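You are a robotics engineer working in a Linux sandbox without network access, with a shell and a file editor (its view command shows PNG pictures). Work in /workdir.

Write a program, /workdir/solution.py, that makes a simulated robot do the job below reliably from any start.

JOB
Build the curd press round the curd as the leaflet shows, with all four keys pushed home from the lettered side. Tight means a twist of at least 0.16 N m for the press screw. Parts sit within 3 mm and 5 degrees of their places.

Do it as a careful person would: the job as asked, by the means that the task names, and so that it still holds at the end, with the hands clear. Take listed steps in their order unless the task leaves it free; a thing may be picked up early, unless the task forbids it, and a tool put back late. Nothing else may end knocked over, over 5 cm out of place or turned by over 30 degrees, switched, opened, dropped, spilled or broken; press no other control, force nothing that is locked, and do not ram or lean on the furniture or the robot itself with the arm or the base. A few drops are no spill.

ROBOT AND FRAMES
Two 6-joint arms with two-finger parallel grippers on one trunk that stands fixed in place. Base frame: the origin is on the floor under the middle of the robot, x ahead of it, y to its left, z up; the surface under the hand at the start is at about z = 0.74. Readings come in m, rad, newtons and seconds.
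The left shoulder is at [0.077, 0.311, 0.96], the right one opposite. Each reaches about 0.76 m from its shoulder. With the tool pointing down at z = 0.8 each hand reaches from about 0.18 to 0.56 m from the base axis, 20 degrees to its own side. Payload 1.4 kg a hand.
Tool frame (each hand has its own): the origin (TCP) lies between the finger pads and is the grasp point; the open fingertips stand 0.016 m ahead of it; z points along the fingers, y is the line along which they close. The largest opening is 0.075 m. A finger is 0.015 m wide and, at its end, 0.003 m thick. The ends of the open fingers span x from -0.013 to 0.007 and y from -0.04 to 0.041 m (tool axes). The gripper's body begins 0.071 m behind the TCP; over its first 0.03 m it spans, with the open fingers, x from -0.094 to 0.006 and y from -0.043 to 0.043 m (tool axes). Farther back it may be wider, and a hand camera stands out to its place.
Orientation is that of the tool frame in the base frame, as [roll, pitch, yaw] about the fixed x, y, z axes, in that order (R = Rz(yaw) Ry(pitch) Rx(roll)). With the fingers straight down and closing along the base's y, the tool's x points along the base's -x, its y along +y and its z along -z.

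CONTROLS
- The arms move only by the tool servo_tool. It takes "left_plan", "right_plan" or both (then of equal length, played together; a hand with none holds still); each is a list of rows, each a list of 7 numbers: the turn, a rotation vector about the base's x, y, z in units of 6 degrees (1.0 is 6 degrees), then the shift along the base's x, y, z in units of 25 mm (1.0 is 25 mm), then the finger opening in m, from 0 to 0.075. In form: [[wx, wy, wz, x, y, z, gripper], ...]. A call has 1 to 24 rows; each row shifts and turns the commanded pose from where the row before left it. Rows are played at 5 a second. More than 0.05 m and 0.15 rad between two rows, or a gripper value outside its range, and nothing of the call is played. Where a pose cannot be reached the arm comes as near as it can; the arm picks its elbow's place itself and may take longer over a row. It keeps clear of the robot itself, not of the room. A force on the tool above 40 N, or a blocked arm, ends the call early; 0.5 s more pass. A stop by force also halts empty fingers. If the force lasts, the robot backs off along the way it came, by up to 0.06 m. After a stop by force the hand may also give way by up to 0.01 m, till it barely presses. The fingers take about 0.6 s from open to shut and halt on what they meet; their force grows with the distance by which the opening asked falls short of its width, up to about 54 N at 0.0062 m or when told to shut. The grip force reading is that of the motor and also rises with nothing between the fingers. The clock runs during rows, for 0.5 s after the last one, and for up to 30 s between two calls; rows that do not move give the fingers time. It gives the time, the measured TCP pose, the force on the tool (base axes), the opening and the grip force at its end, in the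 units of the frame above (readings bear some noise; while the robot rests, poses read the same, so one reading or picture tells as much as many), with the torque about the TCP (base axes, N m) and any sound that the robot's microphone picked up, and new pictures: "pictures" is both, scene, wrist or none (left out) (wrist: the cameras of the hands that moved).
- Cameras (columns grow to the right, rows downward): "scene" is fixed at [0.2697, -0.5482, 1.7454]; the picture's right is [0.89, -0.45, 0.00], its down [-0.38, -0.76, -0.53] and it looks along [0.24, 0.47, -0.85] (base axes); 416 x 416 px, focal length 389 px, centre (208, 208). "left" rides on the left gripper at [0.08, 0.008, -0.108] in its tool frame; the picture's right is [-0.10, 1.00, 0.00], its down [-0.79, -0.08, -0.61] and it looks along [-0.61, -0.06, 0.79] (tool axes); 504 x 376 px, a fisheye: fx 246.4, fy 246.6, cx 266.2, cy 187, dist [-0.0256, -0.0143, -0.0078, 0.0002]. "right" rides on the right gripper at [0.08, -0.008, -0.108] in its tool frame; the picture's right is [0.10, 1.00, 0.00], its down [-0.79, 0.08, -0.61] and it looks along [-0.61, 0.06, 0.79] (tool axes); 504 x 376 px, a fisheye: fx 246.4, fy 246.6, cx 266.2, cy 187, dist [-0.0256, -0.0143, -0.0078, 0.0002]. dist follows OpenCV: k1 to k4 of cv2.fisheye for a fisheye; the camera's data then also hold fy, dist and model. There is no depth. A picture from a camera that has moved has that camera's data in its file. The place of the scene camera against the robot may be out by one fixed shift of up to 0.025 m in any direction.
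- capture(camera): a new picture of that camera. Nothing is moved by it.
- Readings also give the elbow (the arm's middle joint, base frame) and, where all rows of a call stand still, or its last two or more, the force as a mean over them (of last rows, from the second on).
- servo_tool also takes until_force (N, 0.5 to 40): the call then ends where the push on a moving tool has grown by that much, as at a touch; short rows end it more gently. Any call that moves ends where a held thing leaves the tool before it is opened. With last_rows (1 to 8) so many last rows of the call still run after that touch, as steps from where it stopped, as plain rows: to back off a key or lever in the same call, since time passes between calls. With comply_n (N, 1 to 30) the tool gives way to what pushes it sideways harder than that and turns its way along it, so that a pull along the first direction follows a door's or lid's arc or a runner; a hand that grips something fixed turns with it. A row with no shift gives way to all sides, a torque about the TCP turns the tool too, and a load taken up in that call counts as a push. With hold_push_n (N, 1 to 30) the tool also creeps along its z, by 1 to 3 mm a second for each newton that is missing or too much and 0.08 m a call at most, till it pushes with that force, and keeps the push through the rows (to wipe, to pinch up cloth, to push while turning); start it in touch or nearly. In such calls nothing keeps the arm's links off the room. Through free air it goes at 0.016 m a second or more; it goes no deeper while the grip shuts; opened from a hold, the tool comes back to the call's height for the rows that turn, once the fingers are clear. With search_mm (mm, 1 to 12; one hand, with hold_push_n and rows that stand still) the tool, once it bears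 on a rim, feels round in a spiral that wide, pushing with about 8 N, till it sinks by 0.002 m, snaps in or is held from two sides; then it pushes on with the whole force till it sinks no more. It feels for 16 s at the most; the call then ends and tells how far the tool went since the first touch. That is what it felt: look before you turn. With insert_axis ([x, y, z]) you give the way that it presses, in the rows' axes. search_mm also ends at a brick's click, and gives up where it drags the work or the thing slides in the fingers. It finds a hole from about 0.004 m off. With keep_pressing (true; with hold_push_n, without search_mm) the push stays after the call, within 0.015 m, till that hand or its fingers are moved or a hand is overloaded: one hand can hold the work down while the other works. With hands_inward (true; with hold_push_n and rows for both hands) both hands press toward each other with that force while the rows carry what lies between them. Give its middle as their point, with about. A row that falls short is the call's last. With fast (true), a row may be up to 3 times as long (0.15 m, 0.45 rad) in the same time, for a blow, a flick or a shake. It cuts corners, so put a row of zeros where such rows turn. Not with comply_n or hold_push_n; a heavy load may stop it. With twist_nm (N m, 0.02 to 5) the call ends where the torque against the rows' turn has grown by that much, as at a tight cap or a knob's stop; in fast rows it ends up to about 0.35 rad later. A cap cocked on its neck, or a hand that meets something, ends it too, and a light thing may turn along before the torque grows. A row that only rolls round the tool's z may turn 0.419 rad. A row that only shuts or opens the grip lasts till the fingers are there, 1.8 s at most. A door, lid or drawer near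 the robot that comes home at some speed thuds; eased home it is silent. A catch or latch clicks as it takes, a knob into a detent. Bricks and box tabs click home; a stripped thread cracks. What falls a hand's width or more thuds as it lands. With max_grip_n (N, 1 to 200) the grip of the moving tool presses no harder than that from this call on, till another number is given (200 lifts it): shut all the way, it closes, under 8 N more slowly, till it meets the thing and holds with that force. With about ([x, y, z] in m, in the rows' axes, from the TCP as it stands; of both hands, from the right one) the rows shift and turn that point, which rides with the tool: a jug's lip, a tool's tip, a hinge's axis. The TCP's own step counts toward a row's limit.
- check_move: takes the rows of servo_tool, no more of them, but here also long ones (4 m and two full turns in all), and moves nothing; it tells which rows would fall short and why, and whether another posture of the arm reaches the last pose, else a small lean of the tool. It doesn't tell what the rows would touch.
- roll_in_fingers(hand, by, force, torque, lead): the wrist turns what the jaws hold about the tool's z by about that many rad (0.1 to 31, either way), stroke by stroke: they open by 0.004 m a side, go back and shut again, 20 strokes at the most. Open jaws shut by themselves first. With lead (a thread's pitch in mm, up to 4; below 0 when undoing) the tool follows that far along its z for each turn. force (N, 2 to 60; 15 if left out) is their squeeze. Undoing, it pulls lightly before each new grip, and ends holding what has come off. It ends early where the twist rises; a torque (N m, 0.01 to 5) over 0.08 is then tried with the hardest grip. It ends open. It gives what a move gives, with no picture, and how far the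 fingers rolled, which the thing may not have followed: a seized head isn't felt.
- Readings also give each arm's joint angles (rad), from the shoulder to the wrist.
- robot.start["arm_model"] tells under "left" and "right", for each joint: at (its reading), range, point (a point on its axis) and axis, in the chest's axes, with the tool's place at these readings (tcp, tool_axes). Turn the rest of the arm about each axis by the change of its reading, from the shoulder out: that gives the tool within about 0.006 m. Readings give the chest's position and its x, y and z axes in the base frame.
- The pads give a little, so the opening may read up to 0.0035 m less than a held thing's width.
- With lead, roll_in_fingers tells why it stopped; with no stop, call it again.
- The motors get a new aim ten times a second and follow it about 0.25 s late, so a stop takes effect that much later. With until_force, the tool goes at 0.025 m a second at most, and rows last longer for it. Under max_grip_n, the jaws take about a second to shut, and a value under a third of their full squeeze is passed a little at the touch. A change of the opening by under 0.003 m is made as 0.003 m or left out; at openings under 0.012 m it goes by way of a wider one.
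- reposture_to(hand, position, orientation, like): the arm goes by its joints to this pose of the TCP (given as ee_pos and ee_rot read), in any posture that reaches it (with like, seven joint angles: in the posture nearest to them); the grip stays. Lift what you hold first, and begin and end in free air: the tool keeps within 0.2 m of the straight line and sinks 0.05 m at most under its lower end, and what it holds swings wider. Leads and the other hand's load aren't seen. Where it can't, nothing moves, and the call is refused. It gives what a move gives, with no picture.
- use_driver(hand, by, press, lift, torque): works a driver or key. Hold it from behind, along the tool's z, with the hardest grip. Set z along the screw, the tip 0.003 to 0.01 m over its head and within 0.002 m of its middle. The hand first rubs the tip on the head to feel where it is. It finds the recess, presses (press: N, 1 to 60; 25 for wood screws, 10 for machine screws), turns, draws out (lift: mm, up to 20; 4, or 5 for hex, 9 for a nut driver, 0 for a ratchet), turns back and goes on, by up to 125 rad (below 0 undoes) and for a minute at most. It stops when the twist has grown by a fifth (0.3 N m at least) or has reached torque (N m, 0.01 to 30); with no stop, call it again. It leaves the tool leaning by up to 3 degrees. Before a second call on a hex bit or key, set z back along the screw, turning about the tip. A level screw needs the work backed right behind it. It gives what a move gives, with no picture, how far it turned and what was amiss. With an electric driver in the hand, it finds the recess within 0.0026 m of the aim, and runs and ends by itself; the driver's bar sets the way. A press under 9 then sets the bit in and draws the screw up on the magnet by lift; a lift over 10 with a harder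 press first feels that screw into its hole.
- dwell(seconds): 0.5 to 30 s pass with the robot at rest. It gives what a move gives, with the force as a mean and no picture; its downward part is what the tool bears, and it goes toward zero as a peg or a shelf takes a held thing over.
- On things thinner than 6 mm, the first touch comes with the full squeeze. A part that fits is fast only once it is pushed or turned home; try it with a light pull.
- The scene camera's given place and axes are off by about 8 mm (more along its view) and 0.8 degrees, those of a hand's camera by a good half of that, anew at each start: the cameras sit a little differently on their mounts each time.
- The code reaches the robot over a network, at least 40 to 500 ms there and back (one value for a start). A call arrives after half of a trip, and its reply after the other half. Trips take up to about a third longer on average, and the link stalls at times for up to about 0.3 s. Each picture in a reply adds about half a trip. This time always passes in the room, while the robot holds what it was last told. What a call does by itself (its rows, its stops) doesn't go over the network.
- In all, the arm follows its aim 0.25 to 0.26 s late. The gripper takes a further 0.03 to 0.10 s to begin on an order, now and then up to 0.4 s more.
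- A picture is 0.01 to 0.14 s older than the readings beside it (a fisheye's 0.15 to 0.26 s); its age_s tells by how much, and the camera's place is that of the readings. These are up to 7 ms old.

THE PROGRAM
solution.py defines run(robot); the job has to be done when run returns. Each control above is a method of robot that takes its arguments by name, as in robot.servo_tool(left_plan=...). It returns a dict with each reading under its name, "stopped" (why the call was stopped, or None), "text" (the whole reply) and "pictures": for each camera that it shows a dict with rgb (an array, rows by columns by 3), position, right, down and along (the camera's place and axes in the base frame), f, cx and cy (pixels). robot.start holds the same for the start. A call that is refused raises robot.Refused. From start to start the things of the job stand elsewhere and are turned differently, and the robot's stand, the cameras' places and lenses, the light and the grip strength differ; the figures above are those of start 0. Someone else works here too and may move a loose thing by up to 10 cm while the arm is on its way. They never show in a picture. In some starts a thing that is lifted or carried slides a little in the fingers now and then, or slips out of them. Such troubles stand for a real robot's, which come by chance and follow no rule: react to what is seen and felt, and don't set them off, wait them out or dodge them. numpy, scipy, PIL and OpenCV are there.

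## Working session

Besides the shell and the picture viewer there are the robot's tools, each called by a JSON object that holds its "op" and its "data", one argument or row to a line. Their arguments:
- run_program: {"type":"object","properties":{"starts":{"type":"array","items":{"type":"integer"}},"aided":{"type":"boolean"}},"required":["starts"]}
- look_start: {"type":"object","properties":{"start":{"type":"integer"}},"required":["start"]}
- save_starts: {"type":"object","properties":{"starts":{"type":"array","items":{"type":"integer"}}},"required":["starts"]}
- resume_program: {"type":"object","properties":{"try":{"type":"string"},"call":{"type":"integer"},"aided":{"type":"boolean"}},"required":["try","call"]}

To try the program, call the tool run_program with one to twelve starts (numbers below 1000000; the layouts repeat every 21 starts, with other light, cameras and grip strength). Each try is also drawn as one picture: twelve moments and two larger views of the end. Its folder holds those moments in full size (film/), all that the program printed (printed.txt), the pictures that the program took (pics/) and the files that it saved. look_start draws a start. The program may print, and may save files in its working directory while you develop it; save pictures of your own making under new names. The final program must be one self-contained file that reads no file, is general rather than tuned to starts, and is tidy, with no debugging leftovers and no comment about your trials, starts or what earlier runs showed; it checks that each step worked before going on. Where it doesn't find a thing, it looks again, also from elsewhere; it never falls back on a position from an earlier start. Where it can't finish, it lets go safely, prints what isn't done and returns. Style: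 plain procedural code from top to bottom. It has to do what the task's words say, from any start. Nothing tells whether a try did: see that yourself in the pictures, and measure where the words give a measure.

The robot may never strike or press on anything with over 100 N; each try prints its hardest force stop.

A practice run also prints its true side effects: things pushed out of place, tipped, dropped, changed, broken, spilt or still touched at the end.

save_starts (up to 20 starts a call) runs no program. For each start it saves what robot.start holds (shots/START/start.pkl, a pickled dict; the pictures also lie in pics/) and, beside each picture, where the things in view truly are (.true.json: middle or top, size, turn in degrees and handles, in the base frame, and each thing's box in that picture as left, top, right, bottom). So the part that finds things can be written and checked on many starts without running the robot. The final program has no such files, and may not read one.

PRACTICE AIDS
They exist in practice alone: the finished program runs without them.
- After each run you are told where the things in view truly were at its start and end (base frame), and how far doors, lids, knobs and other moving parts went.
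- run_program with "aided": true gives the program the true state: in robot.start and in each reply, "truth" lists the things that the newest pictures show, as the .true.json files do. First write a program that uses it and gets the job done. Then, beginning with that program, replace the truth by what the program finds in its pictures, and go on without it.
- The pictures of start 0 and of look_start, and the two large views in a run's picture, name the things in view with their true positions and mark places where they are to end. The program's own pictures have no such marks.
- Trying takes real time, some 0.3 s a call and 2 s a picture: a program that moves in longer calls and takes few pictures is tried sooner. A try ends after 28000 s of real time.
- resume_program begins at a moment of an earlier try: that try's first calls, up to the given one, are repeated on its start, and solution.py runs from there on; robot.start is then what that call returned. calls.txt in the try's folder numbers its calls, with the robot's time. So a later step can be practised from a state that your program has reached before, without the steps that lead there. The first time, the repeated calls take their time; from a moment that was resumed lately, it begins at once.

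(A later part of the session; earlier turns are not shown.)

```bash
cd /workdir && cp -r src src_v5 && cat src/m_job.py src/l_screw.py
```

```text
# ---------------------------------------------------------------- the job

HALF_TURNS, QUARTER_TURNS, EIGHTH_TURNS = (rz(np.arange(n) * 2 * np.pi / n) for n in (2, 4, 8))
KEY_TURNS = [ry(k * np.pi / 2) for k in range(4)]


def begin(robot):
    job.robot, job.covariance, job.nodes, job.things, job.built = robot, np.zeros((0, 0)), [], [], []
    job.chance, job.berth, job.in_the_way = np.random.default_rng(0), BERTH, None
    job.arms = [add_arm(name) for name in HANDS]
    job.trays, job.base = [add_thing(name + " tray") for name in HANDS], add_thing("base")
    take_readings(robot.start)
    for arm in job.arms:
        arm.q_seen = arm.q


def overlook():
    """Take four pictures of the table with each hand; only one hand at a time is over the middle."""
    for arm in job.arms:
        arm.views = [None] * 4
    for order in ((1, 1), (3, 3), (0, 2), (2, 0)):
        for arm, k in zip(job.arms, order):
            travel(arm, lookouts(arm, 0)[k], WIDE)
            picture = job.robot.capture(camera=arm.name)["pictures"][arm.name]
            if k == 1:
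                find_camera(arm, picture)
            take_view(arm, picture)
            arm.views[k] = keep_view(arm)
    return True


def survey_side(arm, tray, names):
    """Find a tray and the loose parts on its side; if the tray does not show, take other pictures for the next try."""
    middle, over, far, near = arm.views
    get_bearings(over)
    observe(over, job.base)
    if not find_tray(arm, tray, [over, middle, far, near]):
        arm.views = [view_from(arm, T) for T in lookouts(arm, 1)]
        return False
    for name in names:
        find(add_thing(name, arm.side), arm.views, side_region(arm, inner=0.03))
    return True


def survey():
    """Find the base, the trays and the parts; a part that is hidden now is searched for when its turn comes."""
    persist("the table cannot be overlooked", overlook)
    if not find(job.base, [arm.views[0] for arm in job.arms], ((0.33, -0.2), (0.66, 0.2)), count=3):
        persist("the base is nowhere to be seen", seek, job.base)
    for arm, tray, names in zip(job.arms, job.trays, (("curd", "plate", "follower", "pad"), ("beam", "screw"))):
        persist(f"the {tray.name} is nowhere to be seen", survey_side, arm, tray, names)


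def find_lettered_side():
    """Look at the long sides of the base, and turn what is known of it so that its -y is the side with the keyholes."""
    base, signs, options = job.base, [(0, 0, 0)], []
    if base.lost:
        seek(base)
    for arm, side in itertools.product(job.arms, BOTH):
        T = pose_of(base)
        holes = carry(T, np.array([[x, 66.5 * side, -18.7] for x in (-100, -90, 90, 100)]) * MM)
        options.append((*best_view(arm, holes, lambda ways: 2.5 - 2.5 * side * ways @ T[:3, 1]), arm))
    for _, T, arm in sorted(options, key=lambda option: option[0]):
        if T is not None:
            travel(arm, T, WIDE)
            if not look(arm, base):
                lose(base, "the base is not where it was")
            signs += keyhole_signs(arm.view, base)
        side, shows, weight = np.array(signs).T
        total = side * shows @ weight
        if np.sign(total) * (side * np.maximum(shows, 0)) @ weight > 2.5 and abs(total) > 0.6 * weight.sum():
            break
    if abs(total) < max(2.5, 0.4 * weight.sum()):
        raise Trouble("the keyholes of the base do not show")
    base.local = base.local @ frame(R=HALF_TURNS[int(total > 0)])


def base_seats():
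    """Places on the bare table between the trays where both arms reach the press, its lettered side to the right with room for the keys."""
    x, y, yaw = np.array(list(itertools.product(range(400, 461, 10), range(-100, 101, 5), (-25, -20, -15, -10, -5)))).T
    cost = np.abs(x - 420) / 40 + np.abs(y) / 100 + np.abs(yaw + 15) / 20
    poses = frame(np.column_stack([x * MM, y * MM, np.full(len(x), TABLE + 45 * MM)]), rz(yaw * DEG))
    rim = carry(poses, BASE.points[BASE.points[:, 2] < -39 * MM][::3])
    for solids, wanted in (([(tray.form, tray.local) for tray in job.trays], 12 * MM), (obstacles(job.base, *job.trays), 30 * MM)):
        room = clearance(rim + 5 * MM * Z, 0, solids, floor=0)
        cost += np.where(room > 5 * MM, np.maximum(1 - room / wanted, 0), np.inf)
    lanes = carry(poses, np.array([(x, y, -18.7) for x in (-100, 100) for y in range(-75, -200, -10)]) * MM)
    cost += np.maximum(1 - clearance(lanes, 8 * MM, obstacles(job.base, *job.trays, *parts("long key"), *parts("upright")), floor=0) / (15 * MM), 0)
    return [seat_for(job.base, None, poses[k, :3, 3] / MM, poses[k, :3, :3], cost=cost[k]) for k in np.argsort(cost)[:3] if np.isfinite(cost[k])]


def set_base():
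    """Put the base in its place; done when a look at it there shows that it lies the right way round."""
    find_lettered_side()
    if job.base.seat is not None and sits(job.base, job.base.seat):
        return True
    install(job.base, base_seats())
    return False


def parts(name):
    """The parts of a kind, the nearest first."""
    return sorted((thing for thing in job.things if thing.name == name), key=lambda thing: np.inf if thing.local is None else pose_of(thing)[0, 3])


def seats_for(thing, on, place, turns, *entry, **more):
    return [seat_for(thing, on, place, R, *entry, **more) for R in turns]


def fit_part(thing, *seat, **more):
    install(thing, seats_for(thing, *seat, **more))


def build():
    """The steps of the leaflet."""
    base = job.base
    (plate,), (curd,), (follower,), (pad,), (beam,), (screw,) = map(parts, ("plate", "curd", "follower", "pad", "beam", "screw"))
    side_boards, end_boards, uprights, long_keys, short_keys = map(parts, ("side board", "end board", "upright", "long key", "short key"))
    persist("the base could not be set out with its lettered side to the right", set_base)
    fit_part(plate, base, (0, 0, -3), HALF_TURNS, -Z, 3, (3, -2.5, 0), (2.8, 4, 0), [(2.6, 2.6, 0)])
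    fit_part(curd, base, (0, 0, 8), HALF_TURNS)
    for board, side, R in zip(side_boards, BOTH, HALF_TURNS):
        fit_part(board, base, (0, 37.4 * side, -12), [R], -Z, 12, (4, 3 * side, 0), (3.5, 4.5, 0), [(0, 3, 0), (3.5, 0, 0)])
    for board, end in zip(end_boards, (1, -1)):
        fit_part(board, base, (50 * end, 0, 0), HALF_TURNS, -Z, 62, (2.5 * end, -1.2, 0), (10, 8, 0), [(2.6, 0, 0)])
    fit_part(follower, base, (0, 0, 48), HALF_TURNS, -Z, 14, (3, -2.5, 0), (3.3, 4.9, 0), [(2.8, 0.9, 0)])
    fit_part(pad, follower, (0, 0, 23), QUARTER_TURNS, -Z, 8, (2.5 * np.sign(follower.local[0, 0]), 0, 0), (9, 0, 0), [(2.8, 0, 0)])
    mortises = [seats_for(uprights[0], base, (100 * end, 0, -32), HALF_TURNS, -Z, 32, (3 * end, 3, 0), (7, 7, 0), [(3, 3, 0)]) for end in (1, -1)]
    uprights[0].stopovers = mortises[1]
    for upright, seats in zip(uprights, mortises):
        install(upright, seats)
    for key, end in zip(sorted(long_keys, key=lambda key: -pose_of(key)[1, 3]), BOTH):
        fit_part(key, base, (100 * end, -65, -18.7), KEY_TURNS, Y, 88, rest=42)
    fit_part(beam, base, (0, 0, 100.5), HALF_TURNS, -Z, 46)
    for key, upright in zip(short_keys, uprights):
        flip = HALF_TURNS[int(upright.local[0, 0] < 0)].round()
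        fit_part(key, upright, flip @ [0, -20, 159.5], [flip @ R for R in KEY_TURNS], flip @ Y, 31, rest=7)
    fit_part(screw, beam, (0, 0, 3), EIGHTH_TURNS, -Z, 19, (2 * np.sign(beam.local[0, 0]), 0, 0), (8, 0, 0), [(2.5, 0, 0)], drop=10)
    for key in long_keys + short_keys:
        recheck(key)
    persist("the screw does not become tight", tighten, screw)


def stand_clear(arm):
    """Put down what the hand still holds, and draw the arm back to its rest."""
    if arm.held is not None:
        put(arm, plan_move(arm.held, []).seat)
    park(arm)
    return True


def run(robot):
    begin(robot)
    try:
        survey()
        build()
    except (Trouble, np.linalg.LinAlgError) as trouble:
        left_over = [thing.name for thing in job.things if thing.name in GRASPS and thing not in (job.base, *job.built)]
        print(f"The press is not finished: {trouble}. Not in place: {', '.join(left_over) or 'nothing'}. The screw is not tightened.")
    for arm in job.arms:
        try:
            persist(f"The {arm.name} hand is not clear.", stand_clear, arm)
        except Trouble as trouble:
            print(trouble)


# ---------------------------------------------------------------- turning the screw

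HANDLE = 58 * MM * Z
PITCH = 2 * MM
FORK = 18 * MM
PLAY = 18 * DEG
TIGHT = 0.45
STROKES = 24


def fork_pose(screw, R):
    return frame(carry(pose_of(screw), HANDLE), R) @ frame(-PAD_POINT * Z)


def over_pad(screw):
    """How far the screw's tip is above the place of the pad's top."""
    return (inv(pose_of(job.base)) @ pose_of(screw))[2, 3] - 91 * MM


def plan_strokes(screw):
    """The arm, and its tool's orientation at the start of a stroke, that leave most room to roll half a turn round the handle."""
    options, solids = [], obstacles(screw)
    for arm, lean, swing in itertools.product(job.arms, range(10, 36, 5), (-20, 0, 20)):
        outward = pose_of(screw)[:3, 3] - pose_of(arm.parent)[:3, 3]
        R = aim(np.arctan2(outward[1], outward[0]) / DEG + swing, lean) @ rz(np.arange(-140, 141, 10) * DEG)
        q = posture(arm, np.array([shifted(fork_pose(screw, R), height * Z) for height in (10 * MM, -over_pad(screw) - 5 * MM)]))
        free = leeway(q).min(0)
        marks = np.full(len(R), -np.inf)
        marks[free > 0.02] = np.minimum(free[free > 0.02] / 0.15, 1) + np.minimum(arm_room(arm, q[1, free > 0.02], WIDE, solids) / (5 * MM), 1)
        options += [(marks[k:k + 21].min() - lean / 30, arm, R[k]) for k in range(len(R) - 20)]
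    mark, arm, R = max(options, key=lambda option: option[0])
    if not np.isfinite(mark):
        raise Trouble("no hand can turn the screw")
    return arm, R


def handle_roll(screw, R):
    """The roll from R, within half a turn, at which the fingers lie along the screw's handle."""
    along = R.T @ pose_of(screw)[:3, 0]
    return wrap(np.arctan2(along[1], along[0]) - 80 * DEG, np.pi) + 80 * DEG


def roll_of(arm, R):
    """How far the tool is rolled from R."""
    return wrap(yaw_of(R.T @ pose_of(arm)[:3, :3]) - np.pi / 2) + np.pi / 2


def roll_path(arm, screw, R, end):
    start = roll_of(arm, R)
    angles = np.linspace(start, end, int(abs(end - start) / 0.145) + 2)[1:]
    return np.vstack([arm.q, reachable(arm, fork_pose(screw, R @ rz(angles)))])


def roll(arm, screw, R, end):
    """Roll the fingers, which lie loosely round the handle; a stop, as when they come off it, leaves them as they are."""
    postures = roll_path(arm, screw, R, end)
    try:
        drive(arm, postures, 0 * postures, twist_nm=0.7 * TIGHT)
    except Trouble:
        arm.opening = arm.width


def stroke(arm, screw, R):
    """Turn the screw as far as the wrist goes, in shorter steps as it nears the pad and bears on it; whether it has become tight."""
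    start, firm = roll_of(arm, R), 0
    step, limit = 2 * np.pi if over_pad(screw) > 2.5 * MM else 15 * DEG, np.pi + PLAY
    try:
        set_fingers(arm, FORK)
        for _ in range(40):
            roll(arm, screw, R, min(roll_of(arm, R) + step, limit))
            firm = firm + 1 if arm.twist > TIGHT else 0
            step, limit = (5 * DEG, np.pi + PLAY + 12 * DEG) if arm.twist > 0.4 * TIGHT else (15 * DEG, np.pi + PLAY)
            if firm == 2 or roll_of(arm, R) > limit - 4 * DEG:
                break
        turned = max(roll_of(arm, R) - PLAY - start, 0)
        screw.local = screw.local @ frame(-turned / (2 * np.pi) * PITCH * Z, rz(-turned))
        loosen(screw, spread([0.3, 0.3, 8], [0.2, 0.2, 0.5]))
        roll(arm, screw, R, roll_of(arm, R) - PLAY)
    finally:
        set_fingers(arm, WIDE)
    return firm == 2


def tighten(screw):
    """Turn the screw down, half a turn at a time, till it bears on the pad and is tight; the other hand's camera watches."""
    arm, R = plan_strokes(screw)
    T = fork_pose(screw, R @ rz(handle_roll(screw, R)))
    make_way(arm, reachable(arm, T)[None])
    travel(arm, shifted(T, 35 * MM * Z), 40 * MM)
    screens = [part for q in posture(arm, fork_pose(screw, R @ rz(np.arange(0, 3.6, 0.5)))) for part in arm_solids(arm, q, WIDE)]
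    watch(other_arm(arm), carry(pose_of(screw), SCREW.points[::20]), lambda ways: 2 * np.abs(ways[:, 2] - 0.3), screens)
    inspect(arm, screw, screw.seat)
    land(arm, fork_pose(screw, R @ rz(handle_roll(screw, R))))
    for _ in range(STROKES):
        tight = stroke(arm, screw, R) and over_pad(screw) < 3 * MM
        if tight or over_pad(screw) < -8 * MM:
            break
        follow(arm, roll_path(arm, screw, R, 0))
        inspect(arm, screw, screw.seat)
        if abs(handle_roll(screw, R)) > 8 * DEG:
            follow(arm, roll_path(arm, screw, R, handle_roll(screw, R)))
    glide(arm, shifted(pose_of(arm), 30 * MM * Z))
    return tight
```

```bash
cd /workdir && cat src/k_skills.py
```

```text
# ---------------------------------------------------------------- taking and putting

TRIES = 10
ENTRIES = 5
GRIP_FORCES = {"curd": 3.5}
SQUASHES = {"curd": 10 * MM}


def way_out(arm, T, width, thing):
    marks = rate_visit(arm, T[None], np.array([width]), obstacles(thing), np.zeros(1))[:, 0]
    return ways_out(T)[marks.argmax()]


def withdraw(arm, thing, grasp, T, why):
    """Give up taking a thing, and go back to T; the thing has to be searched for."""
    thing.lost = True
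    thing.misses.append(pose_of(thing) @ grasp.tool[0])
    glide(arm, T)
    raise Trouble(why)


def take(arm, thing, grasp):
    """Close the hand on a thing, looking at it twice on the way."""
    tool, width, span = grasp.tool[0], grasp.width[0], grasp.span[0]
    planned = pose_of(thing) @ tool
    way = way_out(arm, planned, span, thing)
    make_way(arm, reachable(arm, planned)[None])
    start = shifted(planned, 45 * MM * way)
    travel(arm, start, opening_for(span))
    trusted, thing.confirmed = thing.confirmed or thing.parent in (job.base, *job.built), False
    if thing.seat is None:
        loosen(thing, spread([0.3, 0.3, 1], [1, 1, 0.3]))
    for back in (18 * MM, 0):
        if not look(arm, thing) and not trusted:
            withdraw(arm, thing, grasp, start, f"the {thing.name} is not where it was")
        if norm(gap(planned, pose_of(thing) @ tool) * [0.05, 0.05, 0.05, 1, 1, 1]) > 12 * MM:
            raise Trouble(f"the {thing.name} lies otherwise than was thought")
        if back:
            glide(arm, shifted(pose_of(thing) @ tool, back * way))
    if land(arm, pose_of(thing) @ tool) > 4 * MM:
        withdraw(arm, thing, grasp, start, f"the fingers do not get round the {thing.name}")
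    set_fingers(arm, 0, max_grip_n=GRIP_FORCES.get(thing.name, 200))
    if not -SQUASHES.get(thing.name, 4.5 * MM) < arm.width - width < 2.5 * MM:
        set_fingers(arm, opening_for(span))
        withdraw(arm, thing, grasp, start, f"the fingers missed the {thing.name}")
    error = gap(np.eye(4), inv(pose_of(arm)) @ pose_of(thing) @ tool)
    attach(thing, arm, nudged(np.eye(4), error * [0, 1, 0, 1, 0, 1]) @ inv(grasp.gripped[0]), np.zeros((6, 6)))
    loosen(thing, slide_of(thing, [0.7, 2, 0.7], [1.5, 0.4, 1.5]))
    if thing.name == "follower":
        loosen(thing, spread([0, 0, 3], 0, thing.local))
    arm.held, arm.grip_width = thing, width


def lift(arm):
    """Draw the held thing out of its seat or up from where it lies."""
    thing = arm.held
    seat, thing.seat = thing.seat, None
    out = -seat_way(seat) * max(seat.depth - misfit(thing, seat)[0] + 10 * MM, 25 * MM) if seat else 25 * MM * Z
    if seat and seat.on:
        bear(arm, seat.foot, (pose_of(thing), 0, 3))
    glide(arm, shifted(pose_of(arm), out))
    inspect(arm, thing, None)


def look_with_both(arm, *things):
    return look(arm, job.base, *job.built, *things) + look(other_arm(arm), job.base, *job.built, *things)


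def inspect(arm, thing, seat):
    """Look at a part, and with both cameras if it has to fit a seat on another; whether it showed.

    The squeezed curd has no true outline, so it is not looked for while it is held.
    """
    if arm.held is thing:
        loosen(thing, slide_of(thing, [0.03, 0.4, 0.03], [0.3, 0.02, 0.3]))
    sought = [] if arm.held is thing and thing.name in SQUASHES else [thing]
    if seat is None or seat.on is None:
        return bool(sought and look(arm, thing))
    seen = look_with_both(arm, *sought)
    if job.base not in seen:
        lose(job.base, "the base is not where it was")
    return thing in seen


def station_watcher(arm, seat, anew=False):
    """Bring the other hand's camera to where it sees the held part go in, from a different side, and if anew from another than so far."""
    thing, watcher = arm.held, other_arm(arm)
    inward = (thing.form.points - seat.foot) @ (seat.local[:3, :3].T @ seat.way)
    span = (10 if seat.way[2] else 25) * MM
    off = np.abs(inward - min(0, misfit(thing, seat)[0] - seat.depth) + span)
    rim = thing.form.points[off <= max(span, off.min()) + 1 * MM]
    points = carry(pose_of(thing), rim[::max(1, len(rim) // 24)])
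    own, last = (unit(pose_of(hand.camera)[:3, 3] - points.mean(0)) for hand in (arm, watcher))
    closing = pose_of(arm)[:3, 1]
    home = seat_pose(seat) @ inv(thing.local)
    postures = [arm.q, posture(arm, home), posture(arm, shifted(home, 45 * MM * way_out(arm, home, arm.width, thing)))]
    screens = [part for q in postures if np.isfinite(q).all() for part in arm_solids(arm, q, opening_for(arm.width))]
    watch(watcher, points, lambda ways: (ways @ own) ** 2 + 2 * (1 - np.abs(ways @ closing)) + np.abs(ways[:, 2] - 0.55)
          + anew * np.maximum(ways @ last, 0) ** 8, screens)


def examine(arm, thing, seat):
    """Look at a part in its seat with both hands, each from a new side and across the way that it went in; whether it showed."""
    way, inward = seat_way(seat), thing.form.points @ (seat.local[:3, :3].T @ seat.way)
    rear = thing.form.points[inward < inward.min() + 20 * MM]
    points = carry(seat_pose(seat), rear[::max(1, len(rear) // 24)])
    for viewer, other in itertools.permutations((arm, other_arm(arm))):
        last = unit(pose_of(viewer.camera)[:3, 3] - points.mean(0))
        watch(viewer, points, lambda ways: 1.5 * (ways @ way) ** 2 + np.maximum(ways @ last, 0) ** 8, arm_solids(other, other.q, other.width))
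    return thing in look_with_both(arm, thing)


def bear(arm, point, *stages):
    """Move the held part through stages, each a pose for it, a force that it exerts at a point and a number of rows."""
    point = carry(arm.held.local, point)
    postures, efforts = [arm.q], [arm.command - arm.slack * JOINT_STICKING - arm.q]
    for T, force, rows in stages:
        q = reachable(arm, T @ inv(arm.held.local))
        postures.extend(np.linspace(postures[-1], q, rows + 1)[1:])
        efforts.extend(np.linspace(efforts[-1], give(arm, q, force * np.ones(3), point) + burden(arm, q), rows + 1)[1:])
    drive(arm, np.array(postures), np.array(efforts))


def line_up(arm, seat, anew):
    """Hold the part just before the mouth of its seat; if anew, have it watched from elsewhere."""
    thing = arm.held
    if anew and seat.on is not None:
        station_watcher(arm, seat, anew)
    for _ in range(3):
        glide(arm, entry_pose(seat, -5 * MM, 1, 1) @ inv(thing.local))
        if seat.on is None:
            return
        inspect(arm, thing, seat)
        if norm(carry(pose_of(thing), seat.toe) - carry(entry_pose(seat, -5 * MM, 1, 1), seat.toe)) < 3.5 * MM:
            return


def set_toe(arm, seat):
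    """Set the part's toe into the mouth of its seat."""
    T = entry_pose(seat, min(seat.depth, 4 * MM), 1, 1)
    bear(arm, seat.toe, (T, 0, 5), (T, 0.8 * bool(seat.shoves) * seat_way(seat), 3))


def toe_offset(thing, seat):
    """Where a part's toe is, from its place in the seat, along the axes of what has the seat."""
    return (carry(pose_of(thing), seat.toe) - carry(seat_pose(seat), seat.toe)) @ pose_of(seat.on)[:3, :3]


def enter(arm, seat):
    """Shove the part's toe into the corner of its seat and right it there; whether it stayed in."""
    thing, way, aside = arm.held, seat_way(seat), np.abs(np.sign(seat.aside))
    set_toe(arm, seat)
    for shove in seat.shoves:
        slanted, aside = aside, aside * (shove == 0)
        force, deep = pose_of(seat.on)[:3, :3] @ shove, sunk(thing, seat, seat.toe)
        bear(arm, seat.toe, (entry_pose(seat, deep, aside, slanted), 2 * way + force, 7),
             (entry_pose(seat, min(seat.depth, deep + 4 * MM), aside, slanted), way + 0.45 * force, 4))
        deep = sunk(thing, seat, seat.toe)
        if deep < (2.5 if aside.any() else 0.8) * MM or toe_offset(thing, seat) @ unit(shove) > 7.5 * MM:
            return False
        if not aside.any():
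            bear(arm, seat.foot, (entry_pose(seat, deep), 2.5 * way + 0.8 * force, 7), (entry_pose(seat, min(seat.depth, deep + 4 * MM)), 1.5 * way, 5))
    return True


def enter_grooves(arm, seat):
    """Get an end board's toe into one groove, and then swing its heel into the other; whether both stayed in.

    The side boards lean away at a touch, so the board is shoved only along them and is steered across them.
    """
    def stage(deep, across, slanted, swing, down, along, rows):
        T = entry_pose(moved_seat(seat, across * MM * Y), deep * MM, 0, np.array([*slanted, 0]))
        return pivot(carry(T, seat.toe), swing * np.sign(seat.aside[0]) * DEG * Z) @ T, along * shove - down * Z, rows

    board, shove = arm.held, pose_of(seat.on)[:3, :3] @ seat.shoves[0]
    set_toe(arm, seat)
    bear(arm, seat.toe, stage(sunk(board, seat, seat.toe) / MM, 0, (1, 1), 1.2, 1.6, 1, 7), stage(7, 0, (1, 1), 1.2, 1, 0.45, 4))
    if sunk(board, seat, seat.toe) < 1.5 * MM or toe_offset(board, seat) @ unit(seat.shoves[0]) > 7.5 * MM:
        return False
    bear(arm, seat.toe, stage(6, 2, (1, 1), 1.2, 0.3, 0.15, 5))
    across = 2 + 0.6 * np.clip(2 - toe_offset(board, seat)[1] / MM, -2.5, 2.5)
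    bear(arm, seat.foot, stage(6, across, (1, 0.25), 1.2, 0.5, 0.1, 6), stage(6, across, (1, 0.25), -0.6, 0.8, 0.45, 6))
    bear(arm, seat.foot, stage(7, across, (0, 0), 0, 1.2, 0.45, 6), stage(13, 0.5, (0, 0), 0, 0.3, 0, 4))
    if sunk(board, seat, seat.foot) < 5 * MM:
        return False
    bear(arm, seat.foot, *(stage(15, -0.5, (0, 0), swing, 0, 0, 4) for swing in (1.5, -1.5, 0)))
    return True


def push(arm, seat):
    """Push the held part along its seat till it is home, wriggling it where it sticks; how deep it has got."""
    thing, way, stalls = arm.held, seat_way(seat), 0
    deep = sunk(thing, seat, seat.foot)
    while deep < seat.depth - 2 * MM and stalls < (3 if deep > 3 * MM else 2):
        ahead = entry_pose(seat, min(seat.depth, deep + (12 if deep > 8 * MM else 7) * MM))
        turns = [pose_of(seat.on)[:3, :3] @ np.roll(seat.way, k) * s * 1.5 * DEG for k in range(3) for s in BOTH if stalls]
        wriggles = [(pivot(carry(ahead, seat.foot), vector) @ ahead, 1.5 * stalls * way, 3) for vector in turns]
        bear(arm, seat.foot, *wriggles, (ahead, 1.5 * stalls * way, 4))
        deep, before = sunk(thing, seat, seat.foot), deep
        stalls = stalls + 1 if deep < before + 3 * MM else 0
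    return deep


def rest_in(arm, seat, deep):
    """Press the held part lightly down, and let the seat take its weight."""
    weight, down = WEIGHTS[arm.held.name] * -Z, seat.way[2] * Z
    bear(arm, seat.foot, (entry_pose(seat, min(seat.depth, deep + 2 * MM)), weight + 1.5 * down, 4),
         (entry_pose(seat, min(seat.depth, deep + 1 * MM)), weight + 0.7 * down, 2))


def is_in(thing, seat):
    """Whether a part is so far in its seat that it stays there when it is let go."""
    short, beside, angle = misfit(thing, seat)
    deep = min(seat.depth - short, 16 * MM)
    enough = short < 5 * MM if thing.form is END_BOARD else deep >= min(0.55 * seat.depth, 16 * MM)
    return enough and beside < 2.5 * MM + 0.3 * deep and angle < 8 * DEG


def agreement(thing, T):
    """How well the newest pictures of both hands show a part at T."""
    fits = []
    for arm in job.arms:
        arm.view.pose = pose_of(arm.camera)
        fits.append(fit(arm.view, thing.form, T, firmness(0.7, 0.5), in_the_way(thing, arm.view), (1.5, 1.0, 0.7)))
    return sum(found.score * found.length for found in fits) / (sum(found.length for found in fits) + 20)


def sits(thing, seat):
    """Whether a part that was let go sits in its seat, as far as the pictures tell."""
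    short, beside, angle = misfit(thing, seat)
    if seat.on is None:
        return thing is not job.base or (beside < 15 * MM and angle < 7 * DEG)
    if seat.rest or thing.form is SCREW:
        return is_in(thing, seat)
    if seat.depth - sunk(thing, seat, seat.sole).min() > 1.9 * MM or beside > 2 * MM or angle > 3 * DEG:
        margin = np.interp(abs(short) + beside, [5 * MM, 15 * MM], [-0.02, 0.08])
        if agreement(thing, seat_pose(seat)) < max(0.45, agreement(thing, pose_of(thing)) + margin):
            return False
    attach(thing, seat.on, seat.local, spread(1, 1.2 if thing.name in SQUASHES else 0.5))
    for arm in job.arms:
        observe(arm.view, thing)
    return True


def leave(arm, seat):
    """Count the held part as lying in its seat."""
    thing, arm.held = arm.held, None
    fall = np.clip(misfit(thing, seat)[0], 0, seat.drop) * seat.way
    attach(thing, seat.on, shifted(inv(pose_of(seat.on)) @ pose_of(thing), fall), spread(1.2, 1 + np.abs(seat.way)))
    if seat.on is None:
        lay(thing, thing.local, 1.5, 1.5)


def release(arm, seat):
    """Open the hand and draw it back."""
    way = way_out(arm, pose_of(arm), arm.grip_width, arm.held)
    leave(arm, seat)
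    set_fingers(arm, opening_for(arm.grip_width))
    glide(arm, shifted(pose_of(arm), 45 * MM * way))


def holds(arm, seat, attempt):
    """Whether the held part may be let go; the curd, which nothing guides, has to have come down near enough to its place."""
    thing = arm.held
    if thing.name in SQUASHES:
        return misfit(thing, seat)[1] < (1.3 + 0.6 * attempt) * MM
    shake(thing, seat)
    inspect(arm, thing, seat)
    return is_in(thing, seat)


def insert(arm, seat):
    """Work the held part into a seat; after a miss it is drawn back and aimed a little differently."""
    thing = arm.held
    for attempt in range(ENTRIES):
        across = np.roll(seat.way, 1) * np.cos(2.4 * attempt) + np.roll(seat.way, 2) * np.sin(2.4 * attempt)
        aimed = moved_seat(seat, across * max(0, attempt - 1) * 0.7 * MM)
        inside_already = attempt == 0 and engaged(thing, seat)
        if not inside_already:
            line_up(arm, aimed, attempt == 2)
        if inside_already or (enter_grooves if thing.form is END_BOARD and seat.on else enter)(arm, aimed):
            rest_in(arm, aimed, push(arm, aimed))
            if seat.on is None or holds(arm, seat, attempt):
                return
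        out = max(0, sunk(thing, seat, seat.sole).max()) + 5 * MM
        bear(arm, seat.foot, (pose_of(thing), 0, 3), (shifted(pose_of(thing), -out * seat_way(seat)), 0, 4 + int(out / (5 * MM))))
        shake(thing, seat)
    thing.awkward = True
    lose(job.base, f"the {thing.name} did not go in")


def shake(thing, seat):
    """Allow for what pushing may have moved: the press, the part that has the seat, and a part in the fingers."""
    loosen(job.base, spread([0, 0, 0.1], [0.3, 0.3, 0]) if seat.way[2] else spread([0, 0, 0.5], [1, 1, 0]))
    if seat.on is not job.base:
        loosen(seat.on, spread(0.4, 0.4))
    if thing.parent in job.arms:
        loosen(thing, slide_of(thing, [0.3, 1.5, 0.3], [0.7, 0.1, 0.7]))


def put(arm, seat):
    """Bring the held part into a seat, let go of it and see that it sits there."""
    thing = arm.held
    if not engaged(thing, seat):
        if thing.seat and engaged(thing, thing.seat):
            lift(arm)
        make_way(arm, reachable(arm, seat_pose(seat) @ inv(thing.local))[None])
        travel(arm, entry_pose(seat, -15 * MM, 1, 1) @ inv(thing.local))
    thing.seat = seat
    if seat.on is not None:
        station_watcher(arm, seat)
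    inspect(arm, thing, seat)
    insert(arm, moved_seat(seat, -seat.drop * seat.way))
    release(arm, seat)
    if not inspect(arm, thing, seat) and seat.on is None:
        lose(thing, f"the {thing.name} is not where it was put")
    if sits(thing, seat):
        return
    examine(arm, thing, seat)
    if not sits(thing, seat):
        thing.seat = moved_seat(seat, np.zeros(3))
        raise Trouble(f"the {thing.name} has not stayed in its place")


def poke(key):
    """Push a key that is part of the way in right home with shut fingertips, harder each time that it is seen to be short."""
    seat = moved_seat(key.seat, key.seat.way * key.seat.rest)
    arm, T = plan_poke(key, seat)
    hold = inv(T) @ seat_pose(seat)
    make_way(arm, reachable(arm, T)[None])
    travel(arm, shifted(T, -seat_way(seat) * (misfit(key, seat)[0] + 15 * MM)), 0)
    inspect(arm, key, seat)
    for force in (3, 4.5, 6):
        attach(key, arm, hold, np.zeros((6, 6)))
        arm.held, arm.grip_width = key, 0
        try:
            bear(arm, seat.foot, (entry_pose(seat, min(seat.depth, push(arm, seat))), force * seat_way(seat), 6))
        finally:
            leave(arm, seat)
        felt = misfit(key, seat)[0]
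        key.local = shifted(seat.local, -seat.way * max(0, felt))
        glide(arm, entry_pose(seat, seat.depth - felt - 15 * MM) @ inv(hold))
        shake(key, seat)
        if not inspect(arm, key, seat) and felt < -9 * MM:
            lose(key, f"the {key.name} is not in its hole")
        if misfit(key, seat)[0] < 1.2 * MM:
            break
    if not sits(key, seat):
        raise Trouble(f"the {key.name} has not gone home")


def advance(thing, seats):
    """Take a part one move on toward one of its seats; whether it is home."""
    for part in (job.base, thing):
        if part.lost:
            seek(part)
    if thing.seat in seats and thing.seat.rest and thing.parent not in job.arms:
        poke(thing)
        return True
    plan = plan_move(thing, seats)
    if plan.arm.held is None:
        take(plan.arm, thing, plan.grasp)
        if not engaged(thing, plan.seat):
            lift(plan.arm)
            plan = plan_move(thing, seats)
    thing.detours += plan.seat not in seats
    put(plan.arm, plan.seat)
    return plan.seat in seats and not plan.seat.rest


def persist(failure, step, *arguments):
    """Repeat a step till it tells that it is done."""
    job.berth = BERTH
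    for _ in range(TRIES):
        try:
            arm, job.in_the_way = job.in_the_way, None
            if arm is not None:
                park(arm)
            if step(*arguments):
                return
        except (Trouble, np.linalg.LinAlgError) as trouble:
            print(f"Trying again: {trouble}")
    raise Trouble(failure)


def install(thing, seats):
    """Get a part into one of its seats, whatever it takes: searching, taking it anew, trying again."""
    persist(f"the {thing.name} could not be put in its place", advance, thing, seats)
    thing.seats = seats
    if thing is not job.base:
        job.built.append(thing)


def recheck(key):
    """See that a key has stayed home; else push it home again, or fetch it back."""
    seat = moved_seat(key.seat, key.seat.way * key.seat.rest)
    job.built.remove(key)
    loosen(key, spread(0.3, [0.2, 5, 0.2], key.local))
    key.lost = not any(examine(job.arms[1], key, seat) for _ in range(3))
    if key.lost or misfit(key, seat)[0] > 1.5 * MM:
        install(key, key.seats)
    else:
        job.built.append(key)
```

```bash
cd /workdir && cat dev/at.sh dev/lg.sh; for s in 11 6; do echo "#### $s"; grep -E "=====|PRINT|EXAMINE|TEXT|fits False" runs/023_start$s/log.txt | cut -c1-170 | tail -32; done
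```

```text
#!/bin/bash
# at.sh run from to [pattern]
awk -v a=$2 -v b=$3 '$1>=a && $1<=b' /workdir/runs/$1/log.txt | grep -E "${4:-.}" | grep -vE "CHECK|in hand" | sed -E 's/^ *([0-9]+) +[0-9.]+ +/\1 /; s/  +/ /g; s/\[ /[/g; s/ \]/]/g' | cut -c1-${W:-175}
#!/bin/bash
# lg.sh run step [maxlines] [pattern]
sed -n "/===== $2 /,\$p" /workdir/runs/$1/log.txt | awk 'NR>1 && /=====/{exit} {print}' | grep -E "${4:-look|fits|PRINT|enter|is_in|rest_in|plan|STOP|push|poke|fingers|find}" | sed -E 's/^ *([0-9]+) +[0-9.]+ +/\1 /; s/  +/ /g; s/\[ /[/g; s/ \]/]/g' | cut -c1-185 | head -${3:-60}
#### 11
  70  149.8 ===== 3 curd
  72  158.5 PRINT Trying again: the curd lies otherwise than was thought
  95  199.1 ===== 4 side board
 122  248.9 ===== 5 side board
 156  308.0 ===== 6 end board
 205  402.1 ===== 7 end board
 239  471.8 ===== 8 follower
 265  527.7 ===== 9 pad
 311  649.4 ===== 10 upright
 345  732.6 ===== 11 upright
 374  803.8 ===== 12 long key
 427  923.7 ===== 13 long key
 467 1010.1 ===== 14 beam
 479 1048.1 TEXT left hand out of reach, approached as far as the arm can: row 14 (row 14: the arm would meet the other arm; short by 0.01 m and 0.035 rad)
 496 1080.5 ===== 15 short key
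 533 1173.3 ===== 16 short key
 569 1263.0 ===== 17 screw
 594 1334.5 TEXT heard: thud, thud
 600 1344.8 ===== recheck long key
 600 1344.8 EXAMINE
 604 1360.2 ===== recheck long key
 604 1360.2 EXAMINE
 608 1375.2 ===== recheck short key
 608 1375.2 EXAMINE
 613 1394.7 EXAMINE
 617 1409.3 EXAMINE
 621 1423.7 ===== recheck short key
 621 1423.7 EXAMINE
 624 1438.0 EXAMINE
 627 1449.7 EXAMINE
 631 1462.9 ===== 17 short key
 681 1611.0 ===== 18 tighten
#### 6
 404  989.1 TEXT right hand out of reach, approached as far as the arm can: row 1 (row 1: the arm would meet the robot's body; short by 0.007 m and 0.017 rad)
 405  990.2 TEXT right hand out of reach, approached as far as the arm can: row 1 (row 1: the arm would meet the robot's body; short by 0.012 m and 0.017 rad)
 406  991.2 TEXT right hand out of reach, approached as far as the arm can: row 1 (row 1: the arm would meet the robot's body; short by 0.005 m and 0.017 rad)
 425 1042.8 TEXT right hand out of reach, approached as far as the arm can: row 1 (row 1: the arm would meet the robot's body; short by 0.004 m and 0.017 rad)
 426 1043.8 TEXT right hand out of reach, approached as far as the arm can: row 1 (row 1: the arm would meet the robot's body; short by 0.008 m and 0.017 rad)
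 427 1044.9 TEXT right hand out of reach, approached as far as the arm can: row 1 (row 1: the arm would meet the robot's body; short by 0.011 m and 0.017 rad)
 428 1046.0 TEXT right hand out of reach, approached as far as the arm can: row 1 (row 1: the arm would meet the robot's body; short by 0.006 m and 0.017 rad)
 431 1055.4 PRINT Trying again: the upright did not go in
 479 1189.7 ===== 12 long key
 522 1294.4 ===== 13 long key
 565 1402.8 ===== 14 beam
 596 1483.3 ===== 15 short key
 635 1585.1 ===== 16 short key
 672 1684.9 ===== 17 screw
 698 1763.2 ===== recheck long key
 698 1763.2 EXAMINE
 702 1784.1 ===== recheck long key
 702 1784.1 EXAMINE
 705 1793.1 ===== recheck short key
 705 1793.1 EXAMINE
 708 1799.5 ===== recheck short key
 708 1799.5 EXAMINE
 710 1799.5 EXAMINE
 712 1799.5 EXAMINE
 714 1799.5 ===== 17 short key
 732 1911.6 PRINT Trying again: the short key is nowhere to be seen
 748 1980.3 PRINT Trying again: the short key is nowhere to be seen
 764 2048.4 PRINT Trying again: the short key is nowhere to be seen
 780 2114.6 PRINT Trying again: the short key is nowhere to be seen
 796 2180.0 PRINT Trying again: the short key is nowhere to be seen
 812 2246.4 PRINT Trying again: the short key is nowhere to be seen
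 812 2246.4 PRINT The press is not finished: the short key could not be put in its place. Not in place: short key. The screw is not tightened.
```

```bash
cd /workdir && cat src/g_find.py
```

```text
# ---------------------------------------------------------------- finding things

# Each colour in log(red / green), log(green / blue) and log brightness: its mean, its scatter, and how the first two go with the third.
COLOURS = {
    "pale": ((0.15, 0.32, 5.11), (0.045, 0.07, 0.28), (-0.22, -0.35)),
    "oak": ((0.32, 0.56, 4.69), (0.065, 0.11, 0.45), (-0.26, -0.24)),
    "walnut": ((0.45, 0.45, 4.13), (0.11, 0.12, 0.5), (-0.14, -0.09)),
    "white": ((0.05, 0.12, 5.25), (0.04, 0.05, 0.26), (-0.1, -0.26)),
    "red": ((0.82, 0.29, 4.31), (0.16, 0.11, 0.4), (-0.22, -0.18)),
    "blue": ((-0.2, -0.16, 4.62), (0.14, 0.11, 0.4), (-0.06, 0.05)),
    "brass": ((0.3, 1.1, 4.52), (0.09, 0.22, 0.4), (-0.29, -0.42)),
    "black": ((0.09, 0.13, 3.9), (0.07, 0.09, 0.45), (0.0, -0.05)),
    "green": ((-0.21, 0.18, 5.02), (0.07, 0.06, 0.4), (0.15, -0.15))}
PASSES_FOR = {"pale": {"oak": 0.4, "white": 0.8}, "oak": {"pale": 0.5, "walnut": 0.4}, "walnut": {"oak": 0.25, "red": 0.2}, "white": {"pale": 0.1}}


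def likeness(rgb, colour):
    """How much pixels look like a colour, from 0 to 1."""
    logs = np.log(np.asarray(rgb, np.float32) + 12)
    a, b, bright = logs[..., 0] - logs[..., 1], logs[..., 1] - logs[..., 2], logs.mean(-1)
    odds = {}
    for name, (mean, scatter, slope) in COLOURS.items():
        c = bright - mean[2]
        square = ((a - mean[0] - slope[0] * c) / scatter[0]) ** 2 + ((b - mean[1] - slope[1] * c) / scatter[1]) ** 2 + (c / scatter[2]) ** 2
        odds[name] = (1 + square / 12) ** -7.5 / float(np.prod(scatter)) ** 0.5
    return sum(odds[name] * share for name, share in {colour: 1.0, **PASSES_FOR.get(colour, {})}.items()) / sum(odds.values())


def colour_match(view, thing, T):
    """How well the colour of a thing shows on its visible faces."""
    skin = thing.form.skin[::max(1, len(thing.form.skin) // 400)]
    if thing in job.trays:
        rim = thing.kind.form.points[thing.kind.form.points[:, 2] > -0.1 * MM]
        inner, outer = (pixels(view, carry(inv(view.pose) @ T, rim * scale)) for scale in (0.95, 1.09))
        both = is_clear(view, inner) & is_clear(view, outer)
        return float(np.mean(likeness(sample(view.rgb, inner), "pale") * likeness(sample(view.rgb, outer), "green") * both) / max(both.mean(), 0.1))
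    skin = skin[skin[:, 2] > 46 * MM] if thing.form is SCREW else skin
    for form, place in [(thing.form, T)] + in_the_way(thing, view):
        skin = skin[~hidden_by(form.boxes, carry(inv(place), view.pose[:3, 3]), carry(inv(place) @ T, skin), 0)]
    uv = pixels(view, carry(inv(view.pose) @ T, skin))
    uv = uv[is_clear(view, uv)]
    return float(likeness(sample(view.rgb, uv), thing.kind.colour).mean()) if len(uv) else 0.0


def silhouette(form, R, level):
    """Points round the outline, seen from above, of what reaches up to level, from the shape's middle; and their outward directions."""
    area = np.zeros((1000, 1000), np.uint8)
    boxes = (corners_of(form.boxes) - middle_of(form)) @ R.T
    for corners in boxes[boxes[..., 2].max(1) - boxes[..., 2].min() >= level * MM]:
        cv2.fillConvexPoly(area, cv2.convexHull(np.round(corners[:, :2] * 2000 + 500).astype(np.int32)), 1)
    ring = max(cv2.findContours(area, cv2.RETR_EXTERNAL, cv2.CHAIN_APPROX_NONE)[0], key=len)[:, 0]
    along = np.roll(ring, -3, 0) - np.roll(ring, 3, 0)
    some = np.linspace(0, len(ring), 36, endpoint=False).astype(int) + len(ring) // 72
    return (ring[some] - 500) / 2000, np.arctan2(along[some, 0], -along[some, 1])


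def accounted_for(view):
    """Where a picture shows the room beyond the table, or parts that are already known."""
    covered = np.zeros_like(view.clear)
    green = cv2.morphologyEx((likeness(view.rgb, "green") > 0.7).astype(np.uint8), cv2.MORPH_OPEN, np.ones((5, 5)))
    patches = [p for p in cv2.findContours(green, cv2.RETR_EXTERNAL, cv2.CHAIN_APPROX_SIMPLE)[0] if cv2.contourArea(p) > 2500]
    if patches:
        table = cv2.fillConvexPoly(covered.copy(), cv2.convexHull(np.vstack(patches)), 1)
        covered = 1 - cv2.dilate(table, np.ones((25, 25)))
    for form, T in [(thing.form, pose_of(thing)) for thing in known_things() if thing not in job.trays] + cleats():
        for box in form.boxes:
            points = carry(inv(view.pose) @ T, np.stack(np.meshgrid(*np.linspace(*box, 3).T), -1).reshape(-1, 3))
            if points[:, 2].min() > 0:
                cv2.fillConvexPoly(covered, cv2.convexHull(np.round(pixels(view, points)).astype(np.int32)), 1)
    return covered


def top_view(view, plane, cell, colour):
    """For a grid of points on a level: how much an edge shows there in each of twelve directions, and how much a colour."""
    uv = pixels(view, carry(inv(view.pose), plane))
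    clear = (cv2.erode(is_clear(view, uv).astype(np.uint8), np.ones((3, 3))) > 0) & (sample(view.taken, uv) == 0)
    rgb = sample(cv2.GaussianBlur(view.rgb, (0, 0), max(0.5, 0.3 * cell / MM)), uv).astype(np.float32)
    channels = cv2.transform(rgb, MIX)
    channels /= cv2.GaussianBlur(channels[..., 0], (0, 0), 2.0)[..., None] + 40
    du, dv = (cv2.Scharr(channels, -1, *order, scale=1 / 32) for order in ((1, 0), (0, 1)))
    cosine, sine = (du * du - dv * dv).sum(-1), (2 * du * dv).sum(-1)
    strength = np.hypot(cosine, sine) + (0.6 * EDGE_FLOOR) ** 2
    edges = [np.maximum(cosine * float(np.cos(2 * a)) + sine * float(np.sin(2 * a)), 0) / strength for a in np.arange(12) * np.pi / 12]
    return [np.where(clear, cv2.blur(edge ** 3, (3, 3)), 0.2) for edge in edges], np.where(clear, likeness(rgb, colour), 0.3)


def guesses(view, kind, R, levels, period, region, count):
    """The places within region where a top view of the picture looks most like a kind of part lying as R."""
    size = norm(kind.form.high - kind.form.low)
    cell = float(np.clip(size / 60, 1.5 * MM, 5 * MM))
    rim = int(size / 2 / cell) + 4
    xs, ys = (np.arange(a - rim * cell, b + rim * cell, cell) for a, b in zip(*region))
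    yaws = np.arange(0, period, np.clip(4 * cell / size / DEG, 3, 10)) * DEG
    merit = np.zeros((len(yaws), (len(ys) - 2 * rim) // 2, (len(xs) - 2 * rim) // 2), np.float32)

    def at(image, offset):
        j, i = rim + np.round(offset).astype(int)
        return image[i::2, j::2][:merit.shape[1], :merit.shape[2]]

    for level in levels:
        plane = np.stack(np.broadcast_arrays(xs[None], ys[:, None], (TABLE + TRAY) / 2 + level * MM), -1)
        edges, colour = top_view(view, plane, cell, kind.colour)
        points, outward = silhouette(kind.form, R, level)
        for total, yaw in zip(merit, yaws):
            for point, a in zip(points @ rz(yaw)[:2, :2].T / cell, outward + yaw):
                step = 2 * np.array([np.cos(a), np.sin(a)])
                total += at(edges[round(a / np.pi * 12) % 12], point) + 0.6 * at(colour, point - step) - 0.4 * at(colour, point + step)
    found = []
    for _ in range(count):
        k, i, j = np.unravel_index(merit.argmax(), merit.shape)
        point = plane[rim + 2 * i, rim + 2 * j]
        sight = point - view.pose[:3, 3]
        point = point + sight / sight[2] * (ground(point[None])[0] - (TABLE + TRAY) / 2) * (size < 0.28)
        found.append((merit[k, i, j] / len(levels), frame(point, rz(yaws[k]) @ R) @ frame(-middle_of(kind.form))))
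        merit[np.abs(wrap(yaws - yaws[k], period * DEG)) < 20 * DEG, max(0, i - 2):i + 3, max(0, j - 2):j + 3] = 0
    return found


def ground(points):
    """The height of the table or tray under points."""
    height = np.full(len(points), TABLE)
    for tray in job.trays:
        if tray.local is not None:
            height[(np.abs(carry(inv(tray.local), points))[:, :2] <= tray.form.high[:2]).all(1)] = TRAY
    return height


def settled(thing, T):
    """The pose in which a thing comes to rest from T, and how closely that is known."""
    form = thing.form
    if thing in job.trays or form is BASE:
        return frame([*T[:2, 3], TABLE + 45 * MM if form is BASE else TRAY], rz(yaw_of(T))), (0.2, 0.5)
    body = np.vstack([form.points, form.skin])
    centre = -8 * MM * Y if "key" in thing.name else 44 * MM * Z if form is SCREW else middle_of(form)
    for _ in range(3):
        points = carry(T, body)
        need = ground(points) - points[:, 2]
        arms = (points - carry(T, centre))[need > need.max() - 20 * MM]
        need = need[need > need.max() - 20 * MM]
        some = slice(None, None, max(1, len(need) // 250))
        tilt_x, tilt_y, rise = linprog([0, 0, 1], -np.column_stack([arms[:, 1], -arms[:, 0], np.ones(len(arms))])[some], -need[some],
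                                       bounds=[(-0.12, 0.12)] * 2 + [(None, None)]).x
        T = shifted(pivot(carry(T, centre), [tilt_x, tilt_y, 0]) @ T, rise * Z)
        if np.hypot(tilt_x, tilt_y) < 0.01:
            break
    heights = ground(np.vstack([carry(T, body) + 3 * MM * way for way in (X, -X, Y, -Y)]))
    return T, (5, 2.5) if np.ptp(heights) > 0 or form is SCREW else (1.5, 0.7) if "key" in thing.name else (0.4, 0.5)


def pad_at_rest(T):
    """The pad is alike at both ends and all round: its top is taken to be up, or toward the robot if it lies."""
    R = FLAT if abs(T[2, 2]) > 0.7 else rz(np.arctan2(T[0, 2], -T[1, 2]) % np.pi - np.pi) @ ON_SIDE
    middle = carry(T, middle_of(PAD))
    return frame([*middle[:2], ground(middle[None])[0] + 9.3 * MM], R) @ frame(-middle_of(PAD))


def lay(thing, T, yaw_doubt=4, place_doubt=5):
    """Believe that a thing lies at rest about at T."""
    T, (tilt_doubt, height_doubt) = settled(thing, pad_at_rest(T) if thing.form is PAD else T)
    M = lever(T[:3, 3] - carry(T, middle_of(thing.form)))
    attach(thing, None, T, M @ spread([tilt_doubt, tilt_doubt, yaw_doubt], [place_doubt, place_doubt, height_doubt]) @ M.T)


def overlaps(thing, T):
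    """Whether a thing at T would share its room with another part."""
    points = carry(T, thing.form.skin[::max(1, len(thing.form.skin) // 200)])
    return any(inside(carry(inv(pose_of(other)), points), other.form.boxes).mean() > 0.12
               for other in known_things() if other is not thing and other not in job.trays and other.form is not HOLDER)


def evidence(view, thing, found):
    """How well a fit bears out that the thing is there, from 0 to 1, and how much that counts."""
    whole = SimpleNamespace(**{**vars(view), "clear": np.ones_like(view.clear)})
    points, tangents, weights = outline(whole, thing.form, found.pose)
    if found.length < 25:
        return 0.0, 0.0
    share = found.length / max(found.length, weights @ drawn(view, found.pose, points, tangents)[2])
    sharpness = min(1.0, 0.3 / norm(found.pose[:3, 3] - view.pose[:3, 3]))
    return found.score * min(1.0, 0.4 + colour_match(view, thing, found.pose)) - 0.003 * found.strain, (share * sharpness) ** 2


def verdict(marks):
    score, weight = np.array(marks).T
    return (score @ weight + 0.03) / (weight.sum() + 0.15)


def find(thing, views, region, least=0.37, count=6):
    """Search the views for a thing within region; if it gets at least that mark, learn its pose."""
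    options, parent, local, thing.local = [], thing.parent, thing.local, None
    for view in views:
        view.pose = pose_of(view.camera)
        view.taken = accounted_for(view)
        for rest in thing.kind.rests:
            options += [(merit, T, view) for merit, T in guesses(view, thing.kind, *rest, region, count)]
    best, tried = (0.0, None), []
    for _, T, view in sorted(options, key=lambda o: -o[0]):
        if len(tried) >= 2 * count or any(norm(gap(T, U)[3:]) < 4 * MM and norm(gap(T, U)[:3]) < 6 * DEG for U in tried):
            continue
        lay(thing, T)
        if overlaps(thing, thing.local):
            continue
        tried.append(T)
        found = sighting(view, thing)
        marks = [evidence(view, thing, found)]
        if marks[0][0] < max(0.3, best[0] - 0.1):
            continue
        lay(thing, found.pose, 1.5, 1.5)
        marks += [evidence(other, thing, sighting(other, thing)) for other in views if other is not view]
        if verdict(marks) > best[0] and not overlaps(thing, thing.local):
            best = verdict(marks), thing.local
    thing.mark = best[0]
    if best[0] < least:
        attach(thing, parent, local, spread(2, 2))
        return False
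    lay(thing, best[1], 2, 2)
    for view in views:
        observe(view, thing)
    thing.lost, thing.seat = False, None
    return True


def credible(found):
    return found.score > 0.45 and found.length > 30 and found.strain < 40


def observe(view, thing):
    """Learn from a picture where a thing is, if it shows about where it is believed to be."""
    found = sighting(view, thing)
    if credible(found):
        learn(*found.lesson)


def keep_view(arm):
    """The arm's newest picture, with its camera's pose as an unknown of its own, so that it stays of use."""
    view, here = arm.view, pose_of(arm.camera)
    view.camera = add_node(None, here, np.zeros((6, 6)))
    copy = np.eye(len(job.covariance))
    copy[view.camera.slot] = sensitivity(arm.camera, here[:3, 3])
    job.covariance = copy @ job.covariance @ copy.T
    return view


def add_thing(name, side=0):
    job.things.append(add_node(None, None, np.zeros((6, 6)), name=name, kind=KINDS[name], form=KINDS[name].form, seat=None,
                               lost=True, confirmed=False, side=side, detours=0, misses=[], stopovers=[]))
    return job.things[-1]


def find_tray(arm, tray, views):
    """Find a tray by its outline and its racked parts together, and then each of these parts in its rack."""
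    racks = [(name, frame(np.array(place) * MM, R)) for name, place, R in RACKS[arm.name]]
    tray.form = laden(tray.kind.form, [(KINDS[name].form, T) for name, T in racks])
    found = any(find(tray, [view], side_region(arm, 0.3, 0.62, 0.15, 0.5)) for view in views)
    for view in views * found:
        get_bearings(view)
        observe(view, tray)
    tray.form = tray.kind.form
    if found:
        parts = [add_thing(name, arm.side) for name, _ in racks]
        for part, (_, T) in zip(parts, racks):
            attach(part, tray, T, spread([0.6, 0.6, 0.8], [1.2, 1.2, 0.4]))
            part.lost = False
        for part, view in itertools.product(parts, views):
            observe(view, part)
    return found


def side_region(arm, near=0.24, far=0.68, inner=0.0, outer=0.6):
    return (near, min(inner * arm.side, outer * arm.side)), (far, max(inner * arm.side, outer * arm.side))


def keyhole_signs(view, base):
    """For each keyhole that a picture could show: its side of the base, how much it shows there (-1 to 1), and how much that counts."""
    view.pose, T, signs = pose_of(view.camera), pose_of(base), []
    eye = carry(inv(T), view.pose[:3, 3])
    for end, side in itertools.product(BOTH, BOTH):
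        hole = np.array([100 * end, 65 * side, -18.7]) * MM
        patch = hole + np.array([[[x + dx, 0, dz] for dx in (-2, 0, 2) for dz in (-2, 0, 2)] for x in (0, -11, 11)]) * MM
        uv = pixels(view, carry(inv(view.pose) @ T, patch))
        size = 9 * MM * side * unit(eye - hole)[1] / norm(eye - hole) * view.focal[0]
        hidden = any(hidden_by(form.boxes, carry(inv(U), view.pose[:3, 3]), carry(inv(U) @ T, hole[None]), 4 * MM)[0] for form, U in in_the_way(base, view))
        if size > 2.5 and is_clear(view, uv).all() and not hidden:
            light = sample(view.rgb, uv).mean((1, 2)) + 3
            signs.append((side, np.clip((0.85 - light[0] / light[1:].min()) / 0.15, -1, 1), size - 2))
    return signs
```

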